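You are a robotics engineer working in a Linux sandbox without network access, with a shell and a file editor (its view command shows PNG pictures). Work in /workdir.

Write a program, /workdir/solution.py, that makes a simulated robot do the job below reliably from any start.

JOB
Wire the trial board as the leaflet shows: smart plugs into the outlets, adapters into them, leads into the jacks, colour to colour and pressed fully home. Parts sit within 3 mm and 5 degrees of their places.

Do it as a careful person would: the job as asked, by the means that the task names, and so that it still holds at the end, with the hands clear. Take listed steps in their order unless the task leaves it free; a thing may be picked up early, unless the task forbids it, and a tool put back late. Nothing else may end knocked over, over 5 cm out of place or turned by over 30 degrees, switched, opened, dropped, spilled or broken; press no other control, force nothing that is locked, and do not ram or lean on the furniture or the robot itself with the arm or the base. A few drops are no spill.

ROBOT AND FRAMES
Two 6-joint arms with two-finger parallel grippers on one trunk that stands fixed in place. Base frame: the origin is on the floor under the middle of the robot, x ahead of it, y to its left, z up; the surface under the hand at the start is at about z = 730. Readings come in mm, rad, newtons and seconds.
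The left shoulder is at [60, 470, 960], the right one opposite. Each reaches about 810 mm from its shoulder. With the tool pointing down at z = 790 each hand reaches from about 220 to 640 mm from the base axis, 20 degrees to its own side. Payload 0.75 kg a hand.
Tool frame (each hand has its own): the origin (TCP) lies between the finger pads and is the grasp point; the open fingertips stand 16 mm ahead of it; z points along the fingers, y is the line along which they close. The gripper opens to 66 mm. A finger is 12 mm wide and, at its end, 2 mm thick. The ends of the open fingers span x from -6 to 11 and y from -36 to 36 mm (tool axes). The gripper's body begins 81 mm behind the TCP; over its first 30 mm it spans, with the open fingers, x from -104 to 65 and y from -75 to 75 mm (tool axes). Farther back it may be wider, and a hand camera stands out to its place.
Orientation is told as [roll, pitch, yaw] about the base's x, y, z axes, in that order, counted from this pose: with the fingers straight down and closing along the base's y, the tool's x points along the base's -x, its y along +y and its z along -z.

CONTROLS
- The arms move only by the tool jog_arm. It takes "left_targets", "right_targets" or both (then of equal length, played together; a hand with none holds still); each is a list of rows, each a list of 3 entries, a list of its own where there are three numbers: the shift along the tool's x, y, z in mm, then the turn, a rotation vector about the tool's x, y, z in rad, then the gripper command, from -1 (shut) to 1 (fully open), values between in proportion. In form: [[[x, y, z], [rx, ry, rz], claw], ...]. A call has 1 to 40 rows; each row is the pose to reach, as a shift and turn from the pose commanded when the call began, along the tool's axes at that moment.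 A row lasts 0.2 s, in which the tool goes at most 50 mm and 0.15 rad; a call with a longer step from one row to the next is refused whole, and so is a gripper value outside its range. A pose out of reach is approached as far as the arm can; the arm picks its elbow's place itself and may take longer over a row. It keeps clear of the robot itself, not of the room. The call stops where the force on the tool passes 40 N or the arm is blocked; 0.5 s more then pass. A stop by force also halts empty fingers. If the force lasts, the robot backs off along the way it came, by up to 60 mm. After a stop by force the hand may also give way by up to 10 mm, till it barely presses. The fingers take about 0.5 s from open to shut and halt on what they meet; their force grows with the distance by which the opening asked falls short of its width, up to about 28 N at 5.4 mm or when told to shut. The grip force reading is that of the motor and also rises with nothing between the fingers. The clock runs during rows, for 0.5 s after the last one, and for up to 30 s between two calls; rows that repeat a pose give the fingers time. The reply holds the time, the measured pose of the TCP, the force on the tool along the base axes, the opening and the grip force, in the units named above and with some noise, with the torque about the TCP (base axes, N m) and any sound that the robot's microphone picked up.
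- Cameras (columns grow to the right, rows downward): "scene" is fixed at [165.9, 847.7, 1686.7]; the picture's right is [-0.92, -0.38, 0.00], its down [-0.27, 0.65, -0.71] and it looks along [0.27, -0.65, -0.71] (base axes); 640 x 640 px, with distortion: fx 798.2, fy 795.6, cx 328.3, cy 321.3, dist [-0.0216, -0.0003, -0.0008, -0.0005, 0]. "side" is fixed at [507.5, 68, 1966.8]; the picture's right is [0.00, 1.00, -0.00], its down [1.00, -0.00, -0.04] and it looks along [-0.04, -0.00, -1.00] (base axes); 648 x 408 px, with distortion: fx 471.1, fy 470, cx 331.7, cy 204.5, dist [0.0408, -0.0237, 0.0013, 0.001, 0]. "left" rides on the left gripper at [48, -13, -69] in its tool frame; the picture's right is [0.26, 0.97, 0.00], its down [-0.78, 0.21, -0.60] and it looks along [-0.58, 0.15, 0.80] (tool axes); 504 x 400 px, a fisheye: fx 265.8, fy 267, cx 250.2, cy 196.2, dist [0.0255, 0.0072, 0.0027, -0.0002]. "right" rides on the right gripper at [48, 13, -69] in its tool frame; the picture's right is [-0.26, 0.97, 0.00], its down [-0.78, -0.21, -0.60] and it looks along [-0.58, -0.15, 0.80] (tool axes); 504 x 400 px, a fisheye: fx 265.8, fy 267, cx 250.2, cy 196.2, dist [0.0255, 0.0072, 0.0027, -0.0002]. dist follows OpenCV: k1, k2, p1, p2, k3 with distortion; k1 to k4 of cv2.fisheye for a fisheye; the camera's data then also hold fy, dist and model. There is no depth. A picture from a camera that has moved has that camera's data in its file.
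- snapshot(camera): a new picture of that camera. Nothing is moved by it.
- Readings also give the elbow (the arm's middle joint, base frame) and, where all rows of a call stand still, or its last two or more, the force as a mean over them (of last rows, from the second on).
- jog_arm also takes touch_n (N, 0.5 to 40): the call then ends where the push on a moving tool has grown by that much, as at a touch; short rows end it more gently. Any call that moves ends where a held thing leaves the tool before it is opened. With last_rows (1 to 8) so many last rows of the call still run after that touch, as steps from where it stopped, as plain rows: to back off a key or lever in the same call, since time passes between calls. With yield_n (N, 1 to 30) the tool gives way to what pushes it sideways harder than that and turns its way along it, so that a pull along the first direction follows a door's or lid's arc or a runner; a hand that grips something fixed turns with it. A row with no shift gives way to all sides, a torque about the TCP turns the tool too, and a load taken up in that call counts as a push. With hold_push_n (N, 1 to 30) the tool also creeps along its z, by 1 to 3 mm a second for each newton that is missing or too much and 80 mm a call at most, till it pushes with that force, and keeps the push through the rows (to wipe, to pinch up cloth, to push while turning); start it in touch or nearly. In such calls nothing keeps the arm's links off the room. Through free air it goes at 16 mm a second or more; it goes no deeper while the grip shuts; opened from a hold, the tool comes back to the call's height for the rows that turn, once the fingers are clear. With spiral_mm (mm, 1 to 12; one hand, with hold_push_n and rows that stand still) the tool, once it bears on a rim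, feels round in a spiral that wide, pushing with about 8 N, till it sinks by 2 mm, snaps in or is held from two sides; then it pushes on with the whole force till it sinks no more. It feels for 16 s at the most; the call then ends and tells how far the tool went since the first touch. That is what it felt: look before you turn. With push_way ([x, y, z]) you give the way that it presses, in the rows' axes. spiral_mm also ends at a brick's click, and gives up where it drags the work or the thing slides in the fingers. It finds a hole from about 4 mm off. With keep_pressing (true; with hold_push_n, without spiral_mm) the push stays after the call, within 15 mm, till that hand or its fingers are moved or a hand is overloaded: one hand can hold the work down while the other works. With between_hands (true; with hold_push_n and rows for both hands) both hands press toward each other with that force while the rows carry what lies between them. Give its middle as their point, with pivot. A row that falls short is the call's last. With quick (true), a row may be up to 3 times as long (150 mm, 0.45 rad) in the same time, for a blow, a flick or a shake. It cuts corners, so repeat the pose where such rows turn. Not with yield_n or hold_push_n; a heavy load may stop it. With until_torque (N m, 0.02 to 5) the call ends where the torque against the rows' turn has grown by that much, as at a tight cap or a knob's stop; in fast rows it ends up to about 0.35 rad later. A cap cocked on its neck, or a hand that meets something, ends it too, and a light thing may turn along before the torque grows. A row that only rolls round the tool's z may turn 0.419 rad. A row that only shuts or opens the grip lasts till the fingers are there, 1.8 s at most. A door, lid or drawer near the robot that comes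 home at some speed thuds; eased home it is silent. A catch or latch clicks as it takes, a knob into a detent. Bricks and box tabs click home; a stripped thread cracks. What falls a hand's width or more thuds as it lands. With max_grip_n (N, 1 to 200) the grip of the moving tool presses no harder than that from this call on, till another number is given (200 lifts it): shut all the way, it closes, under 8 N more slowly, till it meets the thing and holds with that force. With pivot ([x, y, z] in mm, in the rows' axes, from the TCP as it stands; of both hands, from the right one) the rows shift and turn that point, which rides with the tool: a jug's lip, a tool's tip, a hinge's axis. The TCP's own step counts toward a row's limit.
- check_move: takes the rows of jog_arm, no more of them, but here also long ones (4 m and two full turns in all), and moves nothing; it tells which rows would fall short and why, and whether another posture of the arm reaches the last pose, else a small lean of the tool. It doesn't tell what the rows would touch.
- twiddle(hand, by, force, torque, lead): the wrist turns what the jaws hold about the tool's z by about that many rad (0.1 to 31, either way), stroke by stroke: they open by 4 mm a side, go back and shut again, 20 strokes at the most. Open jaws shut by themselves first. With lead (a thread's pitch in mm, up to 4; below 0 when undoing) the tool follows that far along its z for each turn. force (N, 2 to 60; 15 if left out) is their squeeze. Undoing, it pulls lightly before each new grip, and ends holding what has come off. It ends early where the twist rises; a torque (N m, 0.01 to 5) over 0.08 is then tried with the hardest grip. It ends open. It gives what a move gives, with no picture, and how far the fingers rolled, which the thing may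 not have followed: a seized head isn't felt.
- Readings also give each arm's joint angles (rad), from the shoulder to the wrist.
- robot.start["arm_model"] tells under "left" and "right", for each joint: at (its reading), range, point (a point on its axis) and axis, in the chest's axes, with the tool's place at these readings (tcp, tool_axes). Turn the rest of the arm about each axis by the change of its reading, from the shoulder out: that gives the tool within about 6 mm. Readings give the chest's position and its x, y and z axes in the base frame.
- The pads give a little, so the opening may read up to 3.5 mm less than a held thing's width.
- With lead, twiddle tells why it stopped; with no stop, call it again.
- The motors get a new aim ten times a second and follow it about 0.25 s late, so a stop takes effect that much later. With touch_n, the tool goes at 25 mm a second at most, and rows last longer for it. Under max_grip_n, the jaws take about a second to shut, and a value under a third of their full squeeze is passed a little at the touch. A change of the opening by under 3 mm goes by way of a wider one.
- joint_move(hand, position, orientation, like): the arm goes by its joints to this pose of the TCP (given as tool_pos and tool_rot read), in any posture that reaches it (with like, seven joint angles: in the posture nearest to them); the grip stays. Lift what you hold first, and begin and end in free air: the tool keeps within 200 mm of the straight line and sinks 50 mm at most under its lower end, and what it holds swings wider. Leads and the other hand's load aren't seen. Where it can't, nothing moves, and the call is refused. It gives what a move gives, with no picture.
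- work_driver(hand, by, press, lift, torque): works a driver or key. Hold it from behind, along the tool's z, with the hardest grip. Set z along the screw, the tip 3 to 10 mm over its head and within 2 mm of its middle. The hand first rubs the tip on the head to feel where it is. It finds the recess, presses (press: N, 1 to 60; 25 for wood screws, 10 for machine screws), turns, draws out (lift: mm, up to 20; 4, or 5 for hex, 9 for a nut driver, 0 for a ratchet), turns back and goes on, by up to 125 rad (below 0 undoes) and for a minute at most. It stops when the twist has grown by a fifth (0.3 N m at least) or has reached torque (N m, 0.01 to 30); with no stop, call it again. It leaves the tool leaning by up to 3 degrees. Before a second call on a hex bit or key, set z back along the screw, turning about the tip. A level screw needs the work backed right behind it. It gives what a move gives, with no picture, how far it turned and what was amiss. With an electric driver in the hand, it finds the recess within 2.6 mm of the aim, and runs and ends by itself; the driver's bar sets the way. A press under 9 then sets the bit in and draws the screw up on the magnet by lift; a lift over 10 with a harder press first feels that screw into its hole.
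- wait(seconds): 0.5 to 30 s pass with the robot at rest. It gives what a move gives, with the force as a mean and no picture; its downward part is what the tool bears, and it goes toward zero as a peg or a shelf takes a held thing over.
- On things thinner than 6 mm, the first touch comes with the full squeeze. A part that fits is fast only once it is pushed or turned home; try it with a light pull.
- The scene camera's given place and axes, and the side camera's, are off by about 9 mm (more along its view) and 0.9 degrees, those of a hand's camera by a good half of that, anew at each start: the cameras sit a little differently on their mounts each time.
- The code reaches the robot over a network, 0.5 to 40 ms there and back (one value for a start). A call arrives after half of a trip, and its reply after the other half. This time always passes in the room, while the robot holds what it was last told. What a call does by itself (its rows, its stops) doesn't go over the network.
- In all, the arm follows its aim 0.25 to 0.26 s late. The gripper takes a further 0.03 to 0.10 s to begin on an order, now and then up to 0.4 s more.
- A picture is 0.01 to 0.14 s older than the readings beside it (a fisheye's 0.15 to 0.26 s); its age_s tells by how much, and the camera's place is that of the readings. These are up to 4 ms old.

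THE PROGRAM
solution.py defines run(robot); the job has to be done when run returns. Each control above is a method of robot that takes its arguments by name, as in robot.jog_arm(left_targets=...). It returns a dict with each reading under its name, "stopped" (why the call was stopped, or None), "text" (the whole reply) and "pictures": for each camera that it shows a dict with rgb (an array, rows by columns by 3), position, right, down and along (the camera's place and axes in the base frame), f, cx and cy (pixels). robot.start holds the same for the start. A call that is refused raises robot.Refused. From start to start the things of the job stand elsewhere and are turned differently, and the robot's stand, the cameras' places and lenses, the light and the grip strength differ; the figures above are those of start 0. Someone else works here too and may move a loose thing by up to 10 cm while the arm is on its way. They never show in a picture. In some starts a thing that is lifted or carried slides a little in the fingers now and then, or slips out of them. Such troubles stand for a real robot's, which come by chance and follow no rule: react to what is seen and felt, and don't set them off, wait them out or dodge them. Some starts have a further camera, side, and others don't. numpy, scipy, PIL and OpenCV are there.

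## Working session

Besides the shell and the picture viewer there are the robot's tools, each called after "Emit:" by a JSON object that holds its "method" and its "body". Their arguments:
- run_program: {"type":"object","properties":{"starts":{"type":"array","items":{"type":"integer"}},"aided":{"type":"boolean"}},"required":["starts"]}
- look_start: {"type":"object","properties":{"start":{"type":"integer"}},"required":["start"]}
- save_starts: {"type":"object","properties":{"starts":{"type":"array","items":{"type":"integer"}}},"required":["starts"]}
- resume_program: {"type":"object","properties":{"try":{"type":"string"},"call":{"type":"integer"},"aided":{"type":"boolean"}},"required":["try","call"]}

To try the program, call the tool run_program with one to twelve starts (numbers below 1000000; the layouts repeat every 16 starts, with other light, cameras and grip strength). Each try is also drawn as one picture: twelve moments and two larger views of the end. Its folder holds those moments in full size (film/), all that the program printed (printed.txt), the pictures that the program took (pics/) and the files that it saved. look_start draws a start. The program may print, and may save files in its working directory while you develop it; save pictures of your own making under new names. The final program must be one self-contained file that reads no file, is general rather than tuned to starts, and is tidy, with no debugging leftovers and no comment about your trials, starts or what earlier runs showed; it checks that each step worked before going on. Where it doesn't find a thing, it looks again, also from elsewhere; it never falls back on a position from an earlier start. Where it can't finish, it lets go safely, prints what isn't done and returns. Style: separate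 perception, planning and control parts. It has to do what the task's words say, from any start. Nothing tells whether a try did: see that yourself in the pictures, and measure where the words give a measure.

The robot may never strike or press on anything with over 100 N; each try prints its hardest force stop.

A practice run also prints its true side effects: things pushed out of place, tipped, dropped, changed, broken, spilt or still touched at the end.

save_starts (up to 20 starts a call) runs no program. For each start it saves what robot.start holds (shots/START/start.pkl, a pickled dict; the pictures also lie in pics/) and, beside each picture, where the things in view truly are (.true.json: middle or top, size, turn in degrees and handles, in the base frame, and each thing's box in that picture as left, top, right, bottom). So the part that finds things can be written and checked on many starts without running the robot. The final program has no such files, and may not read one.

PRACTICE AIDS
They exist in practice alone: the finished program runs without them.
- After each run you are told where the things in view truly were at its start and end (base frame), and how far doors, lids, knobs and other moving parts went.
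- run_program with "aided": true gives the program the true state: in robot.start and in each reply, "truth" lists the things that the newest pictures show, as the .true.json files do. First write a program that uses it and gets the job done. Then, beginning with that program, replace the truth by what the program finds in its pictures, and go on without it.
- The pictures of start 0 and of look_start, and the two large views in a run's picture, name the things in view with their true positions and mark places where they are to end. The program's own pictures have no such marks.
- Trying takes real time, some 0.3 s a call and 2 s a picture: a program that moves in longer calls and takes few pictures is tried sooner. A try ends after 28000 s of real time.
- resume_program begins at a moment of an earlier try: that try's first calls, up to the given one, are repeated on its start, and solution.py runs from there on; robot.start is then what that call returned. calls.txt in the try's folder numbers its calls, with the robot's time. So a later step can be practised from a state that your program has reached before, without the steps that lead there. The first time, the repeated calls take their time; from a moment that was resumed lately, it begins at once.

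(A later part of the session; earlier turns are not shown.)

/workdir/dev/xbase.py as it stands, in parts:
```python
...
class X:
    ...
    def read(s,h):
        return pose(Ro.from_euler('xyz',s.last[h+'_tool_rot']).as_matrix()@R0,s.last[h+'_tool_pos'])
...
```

Emit:
{"method": "run_program", "body": {"starts": [164,165,166,167,168,169,170,171,172,173,174,175]}}

```text
start 164: the program ran to its end; ended at 755 s after 484 calls; force stops 0; side effects: none; picture: runs/036_start164/film.png
truly, at the start (base frame, mm): green smart plug middle [611.0, -352.0, 762.0], turned -60.0 degrees; red smart plug middle [647.0, -412.0, 762.0], turned -60.0 degrees; blue smart plug middle [576.0, -292.0, 762.0], turned -60.0 degrees; green adapter middle [626.0, 337.0, 760.0], turned -97.0 degrees; red adapter middle [616.0, 252.0, 760.0], turned -97.0 degrees; blue adapter middle [605.0, 168.0, 760.0], turned -97.0 degrees; green barrel plug middle [345.0, 372.0, 736.0], turned -97.0 degrees; red barrel plug middle [335.0, 287.0, 736.0], turned -97.0 degrees; blue barrel plug middle [324.0, 203.0, 736.0], turned -97.0 degrees; blue adapter lead middle [458.0, 186.0, 735.0]; red adapter lead middle [468.0, 270.0, 735.0]; green adapter lead middle [479.0, 355.0, 735.0]; adapter holder middle [628.0, 251.0, 740.0], turned -97.0 degrees
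truly, at the end (base frame, mm): green smart plug middle [500.0, 95.0, 781.0], turned -90.0 degrees; red smart plug middle [500.0, 30.0, 781.0], turned -90.0 degrees; blue smart plug middle [500.0, -35.0, 781.0], turned -90.0 degrees; green adapter middle [492.0, 95.0, 816.0], turned -90.0 degrees; red adapter middle [491.0, 30.0, 816.0], turned -90.0 degrees; blue adapter middle [492.0, -35.0, 816.0], turned -90.0 degrees; green barrel plug middle [485.0, -144.0, 771.0], turned 90.0 degrees; red barrel plug middle [486.0, -194.0, 772.0], turned 90.0 degrees; blue barrel plug middle [486.0, -94.0, 772.0], turned 90.0 degrees; smart plug holder middle [614.0, -350.0, 740.0], turned -59.0 degrees; red adapter lead middle [429.0, -88.0, 769.0]; adapter holder middle [628.0, 251.0, 740.0], turned -97.0 degrees; blue adapter lead middle [419.0, -58.0, 756.0]
Done: all nine plugs are seated.

start 165: the program ran to its end; ended at 719 s after 440 calls; force stops 0; side effects: none; picture: runs/036_start165/film.png
truly, at the start (base frame, mm): green smart plug middle [406.0, -350.0, 762.0], turned -82.0 degrees; red smart plug middle [416.0, -420.0, 762.0], turned -82.0 degrees; blue smart plug middle [397.0, -281.0, 762.0], turned -82.0 degrees; green adapter middle [661.0, 344.0, 760.0], turned -94.0 degrees; red adapter middle [656.0, 259.0, 760.0], turned -94.0 degrees; blue adapter middle [650.0, 175.0, 760.0], turned -94.0 degrees; green barrel plug middle [379.0, 363.0, 736.0], turned -94.0 degrees; red barrel plug middle [373.0, 278.0, 736.0], turned -94.0 degrees; blue barrel plug middle [368.0, 193.0, 736.0], turned -94.0 degrees; smart plug holder middle [411.0, -350.0, 740.0], turned -82.0 degrees; blue adapter lead middle [502.0, 184.0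, 735.0]
truly, at the end (base frame, mm): green smart plug middle [500.0, 95.0, 781.0], turned -90.0 degrees; red smart plug middle [500.0, 30.0, 781.0], turned -90.0 degrees; blue smart plug middle [500.0, -35.0, 781.0], turned -90.0 degrees; green adapter middle [492.0, 95.0, 816.0], turned -90.0 degrees; red adapter middle [492.0, 30.0, 816.0], turned -90.0 degrees; blue adapter middle [491.0, -34.0, 816.0], turned -90.0 degrees; green barrel plug middle [486.0, -144.0, 771.0], turned 90.0 degrees; red barrel plug middle [486.0, -194.0, 772.0], turned 90.0 degrees; blue barrel plug middle [486.0, -94.0, 772.0], turned 90.0 degrees; smart plug holder middle [411.0, -349.0, 740.0], turned -82.0 degrees; red adapter lead middle [430.0, -90.0, 771.0]; adapter holder middle [663.0, 260.0, 740.0], turned -95.0 degrees; blue adapter lead middle [417.0, -52.0, 767.0]
a pose is out of the left arm's reach
Done: all nine plugs are seated.

start 166: the program ran to its end; ended at 700 s after 437 calls; force stops 0; side effects: none; picture: runs/036_start166/film.png
truly, at the start (base frame, mm): green smart plug middle [588.0, -373.0, 762.0], turned -72.0 degrees; red smart plug middle [609.0, -439.0, 762.0], turned -72.0 degrees; blue smart plug middle [566.0, -306.0, 762.0], turned -72.0 degrees; green adapter middle [651.0, 333.0, 760.0], turned -101.0 degrees; red adapter middle [635.0, 250.0, 760.0], turned -101.0 degrees; blue adapter middle [618.0, 167.0, 760.0], turned -101.0 degrees; green barrel plug middle [373.0, 388.0, 736.0], turned -101.0 degrees; red barrel plug middle [357.0, 305.0, 736.0], turned -101.0 degrees; blue barrel plug middle [340.0, 222.0, 736.0], turned -101.0 degrees; blue adapter lead middle [472.0, 195.0, 735.0]; red adapter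 lead middle [489.0, 278.0, 735.0]; green adapter lead middle [505.0, 362.0, 735.0]; adapter holder middle [647.0, 248.0, 740.0], turned -101.0 degrees
truly, at the end (base frame, mm): green smart plug middle [500.0, 95.0, 781.0], turned -90.0 degrees; red smart plug middle [500.0, 30.0, 781.0], turned -90.0 degrees; blue smart plug middle [500.0, -35.0, 781.0], turned -90.0 degrees; green adapter middle [492.0, 95.0, 816.0], turned -90.0 degrees; red adapter middle [492.0, 30.0, 816.0], turned -90.0 degrees; blue adapter middle [492.0, -35.0, 816.0], turned -90.0 degrees; green barrel plug middle [486.0, -144.0, 772.0], turned 90.0 degrees; red barrel plug middle [486.0, -194.0, 772.0], turned 90.0 degrees; blue barrel plug middle [486.0, -94.0, 772.0], turned 90.0 degrees; smart plug holder middle [593.0, -371.0, 740.0], turned -72.0 degrees; red adapter lead middle [428.0, -89.0, 771.0]; adapter holder middle [647.0, 248.0, 740.0], turned -101.0 degrees; blue adapter lead middle [418.0, -58.0, 757.0]
Done: all nine plugs are seated.

start 167: the program ran to its end; ended at 708 s after 434 calls; force stops 0; side effects: none; picture: runs/036_start167/film.png
truly, at the start (base frame, mm): green smart plug middle [372.0, -369.0, 762.0], turned -104.0 degrees; red smart plug middle [355.0, -437.0, 762.0], turned -104.0 degrees; blue smart plug middle [388.0, -300.0, 762.0], turned -104.0 degrees; green adapter middle [670.0, 450.0, 760.0], turned -68.0 degrees; red adapter middle [702.0, 371.0, 760.0], turned -68.0 degrees; blue adapter middle [735.0, 293.0, 760.0], turned -68.0 degrees; green barrel plug middle [408.0, 342.0, 736.0], turned -68.0 degrees; red barrel plug middle [441.0, 263.0, 736.0], turned -68.0 degrees; blue barrel plug middle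 [473.0, 185.0, 736.0], turned -68.0 degrees; smart plug holder middle [377.0, -370.0, 740.0], turned -104.0 degrees; leaflet middle [731.0, -190.0, 863.0], turned -105.0 degrees; red adapter lead middle [565.0, 314.0, 735.0]; blue adapter lead middle [598.0, 236.0, 735.0]; green adapter lead middle [533.0, 393.0, 735.0]
truly, at the end (base frame, mm): green smart plug middle [500.0, 95.0, 781.0], turned -90.0 degrees; red smart plug middle [500.0, 30.0, 781.0], turned -90.0 degrees; blue smart plug middle [500.0, -35.0, 781.0], turned -90.0 degrees; green adapter middle [492.0, 95.0, 816.0], turned -90.0 degrees; red adapter middle [492.0, 30.0, 816.0], turned -90.0 degrees; blue adapter middle [492.0, -35.0, 816.0], turned -90.0 degrees; green barrel plug middle [486.0, -144.0, 772.0], turned -90.0 degrees; red barrel plug middle [486.0, -194.0, 772.0], turned 89.0 degrees; blue barrel plug middle [486.0, -94.0, 772.0], turned 90.0 degrees; smart plug holder middle [376.0, -370.0, 740.0], turned -104.0 degrees; red adapter lead middle [428.0, -86.0, 769.0]; blue adapter lead middle [421.0, -46.0, 757.0]
Done: all nine plugs are seated.

start 168: the program ran to its end; ended at 709 s after 433 calls; force stops 0; side effects: none; picture: runs/036_start168/film.png
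truly, at the start (base frame, mm): green smart plug middle [386.0, -395.0, 762.0], turned -113.0 degrees; red smart plug middle [359.0, -460.0, 762.0], turned -113.0 degrees; blue smart plug middle [413.0, -331.0, 762.0], turned -113.0 degrees; green adapter middle [748.0, 368.0, 760.0], turned -96.0 degrees; red adapter middle [738.0, 283.0, 760.0], turned -96.0 degrees; blue adapter middle [729.0, 199.0, 760.0], turned -96.0 degrees; green barrel plug middle [466.0, 399.0, 736.0], turned -96.0 degrees; red barrel plug middle [457.0, 315.0, 736.0], turned -96.0 degrees; blue barrel plug middle [447.0, 230.0, 736.0], turned -96.0 degrees; blue adapter lead middle [581.0, 215.0, 735.0]; red adapter lead middle [590.0, 299.0, 735.0]; smart plug holder middle [391.0, -397.0, 740.0], turned -113.0 degrees; green adapter lead middle [600.0, 384.0, 735.0]
truly, at the end (base frame, mm): green smart plug middle [500.0, 95.0, 781.0], turned -90.0 degrees; red smart plug middle [500.0, 30.0, 781.0], turned -90.0 degrees; blue smart plug middle [500.0, -35.0, 781.0], turned -90.0 degrees; green adapter middle [492.0, 95.0, 816.0], turned -90.0 degrees; red adapter middle [492.0, 30.0, 816.0], turned -90.0 degrees; blue adapter middle [492.0, -35.0, 816.0], turned -90.0 degrees; green barrel plug middle [486.0, -144.0, 772.0], turned 90.0 degrees; red barrel plug middle [486.0, -194.0, 772.0], turned 90.0 degrees; blue barrel plug middle [486.0, -94.0, 772.0], turned 90.0 degrees; smart plug holder middle [391.0, -397.0, 740.0], turned -113.0 degrees; red adapter lead middle [427.0, -88.0, 770.0]; blue adapter lead middle [415.0, -58.0, 758.0]
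Done: all nine plugs are seated.

start 169: the program ran to its end; ended at 764 s after 488 calls; force stops 0; side effects: none; picture: runs/036_start169/film.png
truly, at the start (base frame, mm): green smart plug middle [446.0, -362.0, 762.0], turned -59.0 degrees; red smart plug middle [482.0, -422.0, 762.0], turned -59.0 degrees; blue smart plug middle [410.0, -302.0, 762.0], turned -59.0 degrees; green adapter middle [647.0, 259.0, 760.0], turned -94.0 degrees; red adapter middle [641.0, 175.0, 760.0], turned -94.0 degrees; blue adapter middle [636.0, 90.0, 760.0], turned -94.0 degrees; green barrel plug middle [364.0, 278.0, 736.0], turned -94.0 degrees; red barrel plug middle [359.0, 193.0, 736.0], turned -94.0 degrees; blue barrel plug middle [353.0, 108.0, 736.0], turned -94.0 degrees; red adapter lead middle [493.0, 184.0, 735.0]; blue adapter lead middle [512.0, 149.0, 737.0]; green adapter lead middle [498.0, 269.0, 735.0]; smart plug holder middle [450.0, -359.0, 740.0], turned -59.0 degrees; adapter holder middle [654.0, 174.0, 740.0], turned -94.0 degrees; leaflet middle [739.0, -187.0, 863.0], turned -85.0 degrees
truly, at the end (base frame, mm): green smart plug middle [500.0, 95.0, 781.0], turned -90.0 degrees; red smart plug middle [500.0, 30.0, 781.0], turned -90.0 degrees; blue smart plug middle [500.0, -35.0, 781.0], turned -90.0 degrees; green adapter middle [492.0, 95.0, 816.0], turned -90.0 degrees; red adapter middle [492.0, 30.0, 816.0], turned -90.0 degrees; blue adapter middle [492.0, -35.0, 816.0], turned -90.0 degrees; green barrel plug middle [486.0, -144.0, 771.0], turned 90.0 degrees; red barrel plug middle [486.0, -194.0, 772.0], turned 90.0 degrees; blue barrel plug middle [486.0, -94.0, 772.0], turned 90.0 degrees;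 smart plug holder middle [450.0, -360.0, 740.0], turned -60.0 degrees; red adapter lead middle [427.0, -96.0, 762.0]
a pose is out of the left arm's reach
Done: all nine plugs are seated.

start 170: the program ran to its end; ended at 621 s after 382 calls; force stops 0; side effects: none; picture: runs/036_start170/film.png
truly, at the start (base frame, mm): green smart plug middle [549.0, -341.0, 762.0], turned -127.0 degrees; red smart plug middle [507.0, -397.0, 762.0], turned -127.0 degrees; blue smart plug middle [592.0, -286.0, 762.0], turned -127.0 degrees; green adapter middle [596.0, 350.0, 760.0], turned -72.0 degrees; red adapter middle [622.0, 269.0, 760.0], turned -72.0 degrees; blue adapter middle [648.0, 188.0, 760.0], turned -72.0 degrees; green barrel plug middle [326.0, 263.0, 736.0], turned -72.0 degrees; red barrel plug middle [352.0, 182.0, 736.0], turned -72.0 degrees; blue barrel plug middle [378.0, 102.0, 736.0], turned -72.0 degrees; smart plug holder middle [553.0, -344.0, 740.0], turned -127.0 degrees
truly, at the end (base frame, mm): green smart plug middle [500.0, 95.0, 781.0], turned -90.0 degrees; red smart plug middle [500.0, 30.0, 781.0], turned -90.0 degrees; blue smart plug middle [500.0, -35.0, 781.0], turned -90.0 degrees; green adapter middle [492.0, 95.0, 816.0], turned -90.0 degrees; red adapter middle [492.0, 30.0, 816.0], turned -90.0 degrees; blue adapter middle [492.0, -35.0, 816.0], turned -90.0 degrees; green barrel plug middle [486.0, -144.0, 772.0], turned 90.0 degrees; red barrel plug middle [486.0, -194.0, 772.0], turned -90.0 degrees; blue barrel plug middle [486.0, -94.0, 772.0], turned 90.0 degrees; smart plug holder middle [553.0, -344.0, 740.0], turned -127.0 degrees; adapter holder middle [634.0, 273.0, 740.0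], turned -72.0 degrees; red adapter lead middle [423.0, -82.0, 770.0]; blue adapter lead middle [430.0, -59.0, 762.0]
Done: all nine plugs are seated.

start 171: the program ran to its end; ended at 830 s after 508 calls; force stops 0; side effects: none; picture: runs/036_start171/film.png
truly, at the start (base frame, mm): green smart plug middle [640.0, -360.0, 762.0], turned -73.0 degrees; red smart plug middle [660.0, -427.0, 762.0], turned -73.0 degrees; blue smart plug middle [620.0, -293.0, 762.0], turned -73.0 degrees; green adapter middle [614.0, 403.0, 760.0], turned -75.0 degrees; red adapter middle [636.0, 321.0, 760.0], turned -75.0 degrees; blue adapter middle [659.0, 239.0, 760.0], turned -75.0 degrees; green barrel plug middle [341.0, 328.0, 736.0], turned -75.0 degrees; red barrel plug middle [363.0, 246.0, 736.0], turned -75.0 degrees; blue barrel plug middle [386.0, 164.0, 736.0], turned -75.0 degrees; blue adapter lead middle [515.0, 199.0, 735.0]; red adapter lead middle [493.0, 281.0, 735.0]; green adapter lead middle [470.0, 363.0, 735.0]; adapter holder middle [648.0, 324.0, 740.0], turned -75.0 degrees
truly, at the end (base frame, mm): green smart plug middle [500.0, 95.0, 781.0], turned -90.0 degrees; red smart plug middle [500.0, 30.0, 781.0], turned -90.0 degrees; blue smart plug middle [500.0, -35.0, 781.0], turned -90.0 degrees; green adapter middle [492.0, 95.0, 816.0], turned -90.0 degrees; red adapter middle [492.0, 30.0, 816.0], turned -90.0 degrees; blue adapter middle [492.0, -35.0, 816.0], turned -90.0 degrees; green barrel plug middle [486.0, -144.0, 772.0], turned -91.0 degrees; red barrel plug middle [486.0, -194.0, 772.0], turned 90.0 degrees; blue barrel plug middle [486.0, -94.0, 772.0], turned 90.0 degrees; smart plug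 holder middle [645.0, -359.0, 740.0], turned -73.0 degrees; adapter holder middle [649.0, 324.0, 740.0], turned -75.0 degrees; red adapter lead middle [431.0, -85.0, 768.0]; blue adapter lead middle [439.0, -54.0, 759.0]; green adapter lead middle [424.0, -29.0, 783.0]
stopped in row 10 (left hand): the held thing left the tool; the commanded pose is now the measured one
stopped in row 8 (left hand): the held thing left the tool; the commanded pose is now the measured one
Done: all nine plugs are seated.

start 172: the program ran to its end; ended at 781 s after 495 calls; force stops 0; side effects: none; picture: runs/036_start172/film.png
truly, at the start (base frame, mm): green smart plug middle [386.0, -303.0, 762.0], turned -54.0 degrees; red smart plug middle [427.0, -359.0, 762.0], turned -54.0 degrees; blue smart plug middle [344.0, -247.0, 762.0], turned -54.0 degrees; green adapter middle [587.0, 359.0, 760.0], turned -84.0 degrees; red adapter middle [595.0, 274.0, 760.0], turned -84.0 degrees; blue adapter middle [603.0, 190.0, 760.0], turned -84.0 degrees; green barrel plug middle [305.0, 331.0, 736.0], turned -84.0 degrees; red barrel plug middle [313.0, 247.0, 736.0], turned -84.0 degrees; blue barrel plug middle [322.0, 162.0, 736.0], turned -84.0 degrees; red adapter lead middle [447.0, 259.0, 735.0]; blue adapter lead middle [455.0, 175.0, 735.0]; green adapter lead middle [439.0, 344.0, 735.0]; smart plug holder middle [390.0, -300.0, 740.0], turned -54.0 degrees; adapter holder middle [608.0, 276.0, 740.0], turned -84.0 degrees
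truly, at the end (base frame, mm): green smart plug middle [500.0, 95.0, 781.0], turned -90.0 degrees; red smart plug middle [500.0, 30.0, 781.0], turned -92.0 degrees; blue smart plug middle [500.0, -35.0, 781.0], turned -90.0 degrees; green adapter middle [492.0, 95.0, 816.0], turned -90.0 degrees; red adapter middle [492.0, 30.0, 816.0], turned -90.0 degrees; blue adapter middle [492.0, -35.0, 816.0], turned -90.0 degrees; green barrel plug middle [486.0, -144.0, 771.0], turned 90.0 degrees; red barrel plug middle [486.0, -194.0, 772.0], turned 90.0 degrees; blue barrel plug middle [486.0, -94.0, 772.0], turned 90.0 degrees; smart plug holder middle [389.0, -301.0, 740.0], turned -53.0 degrees; adapter holder middle [607.0, 277.0, 740.0], turned -84.0 degrees; red adapter lead middle [429.0, -87.0, 770.0]; blue adapter lead middle [421.0, -58.0, 756.0]
stopped in row 7 (right hand): the held thing left the tool; the commanded pose is now the measured one
Done: all nine plugs are seated.

start 173: the program ran to its end; ended at 677 s after 421 calls; force stops 0; side effects: none; picture: runs/036_start173/film.png
truly, at the start (base frame, mm): green smart plug middle [470.0, -373.0, 762.0], turned -97.0 degrees; red smart plug middle [462.0, -443.0, 762.0], turned -97.0 degrees; blue smart plug middle [479.0, -304.0, 762.0], turned -97.0 degrees; green adapter middle [675.0, 436.0, 760.0], turned -84.0 degrees; red adapter middle [684.0, 351.0, 760.0], turned -84.0 degrees; blue adapter middle [693.0, 267.0, 760.0], turned -84.0 degrees; green barrel plug middle [393.0, 405.0, 736.0], turned -84.0 degrees; red barrel plug middle [402.0, 321.0, 736.0], turned -84.0 degrees; blue barrel plug middle [411.0, 236.0, 736.0], turned -84.0 degrees; blue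 adapter lead middle [545.0, 250.0, 735.0]; red adapter lead middle [536.0, 335.0, 735.0]; green adapter lead middle [527.0, 419.0, 735.0]; adapter holder middle [696.0, 352.0, 740.0], turned -84.0 degrees; smart plug holder middle [475.0, -374.0, 740.0], turned -97.0 degrees
truly, at the end (base frame, mm): green smart plug middle [500.0, 95.0, 781.0], turned -90.0 degrees; red smart plug middle [500.0, 30.0, 781.0], turned -90.0 degrees; blue smart plug middle [500.0, -35.0, 781.0], turned -90.0 degrees; green adapter middle [492.0, 95.0, 816.0], turned -90.0 degrees; red adapter middle [492.0, 30.0, 816.0], turned -90.0 degrees; blue adapter middle [492.0, -35.0, 816.0], turned -90.0 degrees; green barrel plug middle [486.0, -144.0, 772.0], turned -91.0 degrees; red barrel plug middle [486.0, -194.0, 773.0], turned 90.0 degrees; blue barrel plug middle [486.0, -94.0, 772.0], turned 90.0 degrees; smart plug holder middle [476.0, -374.0, 740.0], turned -97.0 degrees; red adapter lead middle [427.0, -88.0, 770.0]; adapter holder middle [696.0, 352.0, 740.0], turned -84.0 degrees; blue adapter lead middle [424.0, -56.0, 756.0]
Done: all nine plugs are seated.

start 174: the program ran to its end; ended at 690 s after 423 calls; force stops 0; side effects: none; picture: runs/036_start174/film.png
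truly, at the start (base frame, mm): green smart plug middle [559.0, -352.0, 762.0], turned -123.0 degrees; red smart plug middle [521.0, -411.0, 762.0], turned -123.0 degrees; blue smart plug middle [597.0, -294.0, 762.0], turned -123.0 degrees; green adapter middle [644.0, 384.0, 760.0], turned -95.0 degrees; red adapter middle [638.0, 299.0, 760.0], turned -95.0 degrees; blue adapter middle [631.0, 215.0, 760.0], turned -95.0 degrees; green barrel plug middle [362.0, 406.0, 736.0], turned -95.0 degrees; red barrel plug middle [355.0, 322.0, 736.0], turned -95.0 degrees; blue barrel plug middle [348.0, 237.0, 736.0], turned -95.0 degrees; blue adapter lead middle [482.0, 226.0, 735.0]; red adapter lead middle [489.0, 311.0, 735.0]; green adapter lead middle [496.0, 395.0, 735.0]; adapter holder middle [650.0, 298.0, 740.0], turned -95.0 degrees
truly, at the end (base frame, mm): green smart plug middle [500.0, 95.0, 781.0], turned -90.0 degrees; red smart plug middle [500.0, 30.0, 781.0], turned -90.0 degrees; blue smart plug middle [500.0, -35.0, 781.0], turned -90.0 degrees; green adapter middle [492.0, 95.0, 816.0], turned -90.0 degrees; red adapter middle [492.0, 30.0, 816.0], turned -90.0 degrees; blue adapter middle [492.0, -35.0, 816.0], turned -90.0 degrees; green barrel plug middle [486.0, -144.0, 772.0], turned 90.0 degrees; red barrel plug middle [486.0, -194.0, 772.0], turned 90.0 degrees; blue barrel plug middle [486.0, -94.0, 772.0], turned 90.0 degrees; smart plug holder middle [563.0, -355.0, 740.0], turned -123.0 degrees; red adapter lead middle [428.0, -89.0, 771.0]; adapter holder middle [650.0, 298.0, 740.0], turned -95.0 degrees; blue adapter lead middle [417.0, -57.0, 757.0]
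Done: all nine plugs are seated.

start 175: the program ran to its end; ended at 652 s after 420 calls; force stops 0; side effects: none; picture: runs/036_start175/film.png
truly, at the start (base frame, mm): green smart plug middle [393.0, -275.0, 762.0], turned -64.0 degrees; red smart plug middle [423.0, -338.0, 762.0], turned -64.0 degrees; blue smart plug middle [363.0, -212.0, 762.0], turned -64.0 degrees; green adapter middle [705.0, 369.0, 760.0], turned -94.0 degrees; red adapter middle [699.0, 284.0, 760.0], turned -94.0 degrees; blue adapter middle [693.0, 199.0, 760.0], turned -94.0 degrees; green barrel plug middle [422.0, 388.0, 736.0], turned -94.0 degrees; red barrel plug middle [416.0, 304.0, 736.0], turned -94.0 degrees; blue barrel plug middle [410.0, 219.0, 736.0], turned -94.0 degrees; smart plug holder middle [397.0, -273.0, 740.0], turned -64.0 degrees; blue adapter lead middle [544.0, 209.0, 735.0]; red adapter lead middle [550.0, 294.0, 735.0]; green adapter lead middle [556.0, 379.0, 735.0]
truly, at the end (base frame, mm): green smart plug middle [500.0, 95.0, 781.0], turned -90.0 degrees; red smart plug middle [500.0, 30.0, 781.0], turned -90.0 degrees; blue smart plug middle [500.0, -35.0, 781.0], turned -90.0 degrees; green adapter middle [492.0, 95.0, 816.0], turned -90.0 degrees; red adapter middle [492.0, 30.0, 816.0], turned -90.0 degrees; blue adapter middle [492.0, -35.0, 816.0], turned -90.0 degrees; green barrel plug middle [486.0, -144.0, 772.0], turned 90.0 degrees; red barrel plug middle [486.0, -194.0, 772.0], turned 90.0 degrees; blue barrel plug middle [486.0, -94.0, 772.0], turned 90.0 degrees; smart plug holder middle [394.0, -274.0, 740.0], turned -64.0 degrees; red adapter lead middle [428.0, -88.0, 770.0]; blue adapter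 lead middle [418.0, -56.0, 757.0]
Done: all nine plugs are seated.
```

View /workdir/runs/036_start171/film.png

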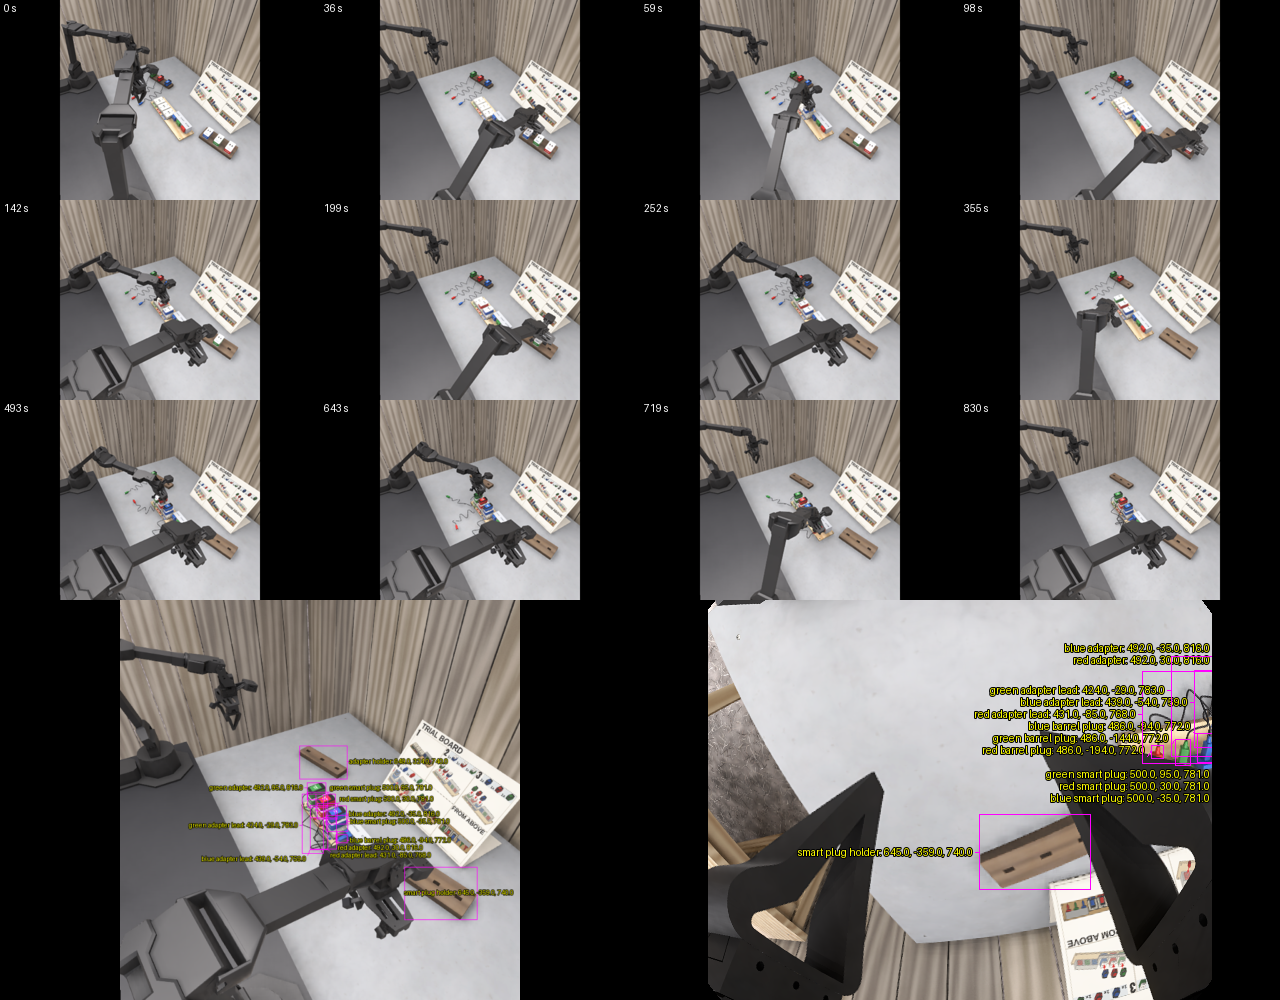

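View /workdir/runs/036_start172/film.png

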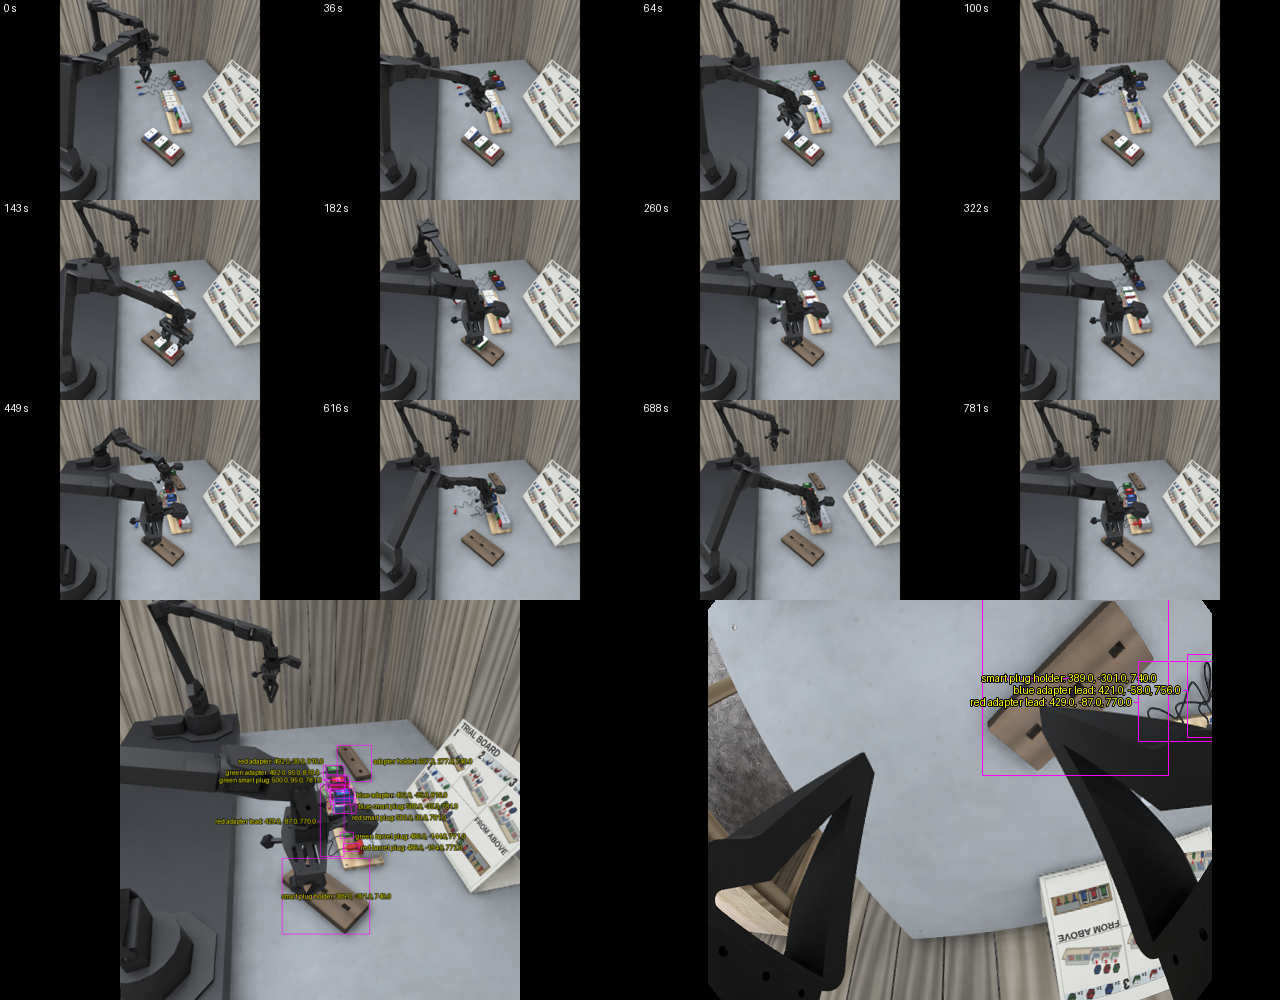

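```bash
cd /workdir; cmp solution.py runs/036_start175/solution.py && echo "same file as the one tried"; grep -nE "\bopen\(|pickle|truth|np\.load|imread|imwrite|\.save\(" solution.py; grep -niE "#.*\b(start [0-9]|run [0-9]|debug|todo|earlier run|tried)" solution.py; grep -n "^# [A-Z].*" solution.py | grep -E "Geometry|Shapes|Models|Perception|Planning|Control|The job"; grep -c "print(" solution.py
```

```text
same file as the one tried
16:# Geometry (mm, rad; poses are 4x4 matrices)
180:# Shapes: every thing is a set of convex solids with a material each
324:# Models of the things. Blades point down and barrel tips along +x; a plug's
526:# Perception: matching shapes to pictures
826:# Perception: where the hands truly are
1052:# Perception: the things on the table
1443:# Planning: grasps, hand-overs and paths
1765:# Control: one soft arm, in the angles of its own readings
1988:# The job
7
```

```bash
cd /workdir && cmp solution.py bak/final_034.py && echo identical && python -c "import ast;ast.parse(open('solution.py').read());print('parses')" && wc -l solution.py && grep -nE "open\(|pickle|imwrite|imread|np\.save|np\.load|truth" solution.py; ls -d */ | head -50
```

```text
identical
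parses
2391 solution.py
1425:    def in_the_open(self, part):
2076:               lambda: part.sure and (world.in_the_open(part) or len(part.sight_lines) > 2))
2077:        if not world.in_the_open(part):
2080:            if fellow is not part and fellow.merit and not world.in_the_open(fellow):
__pycache__/
bak/
dev/
pics/
runs/
shots/
src/
start0/
v/
```

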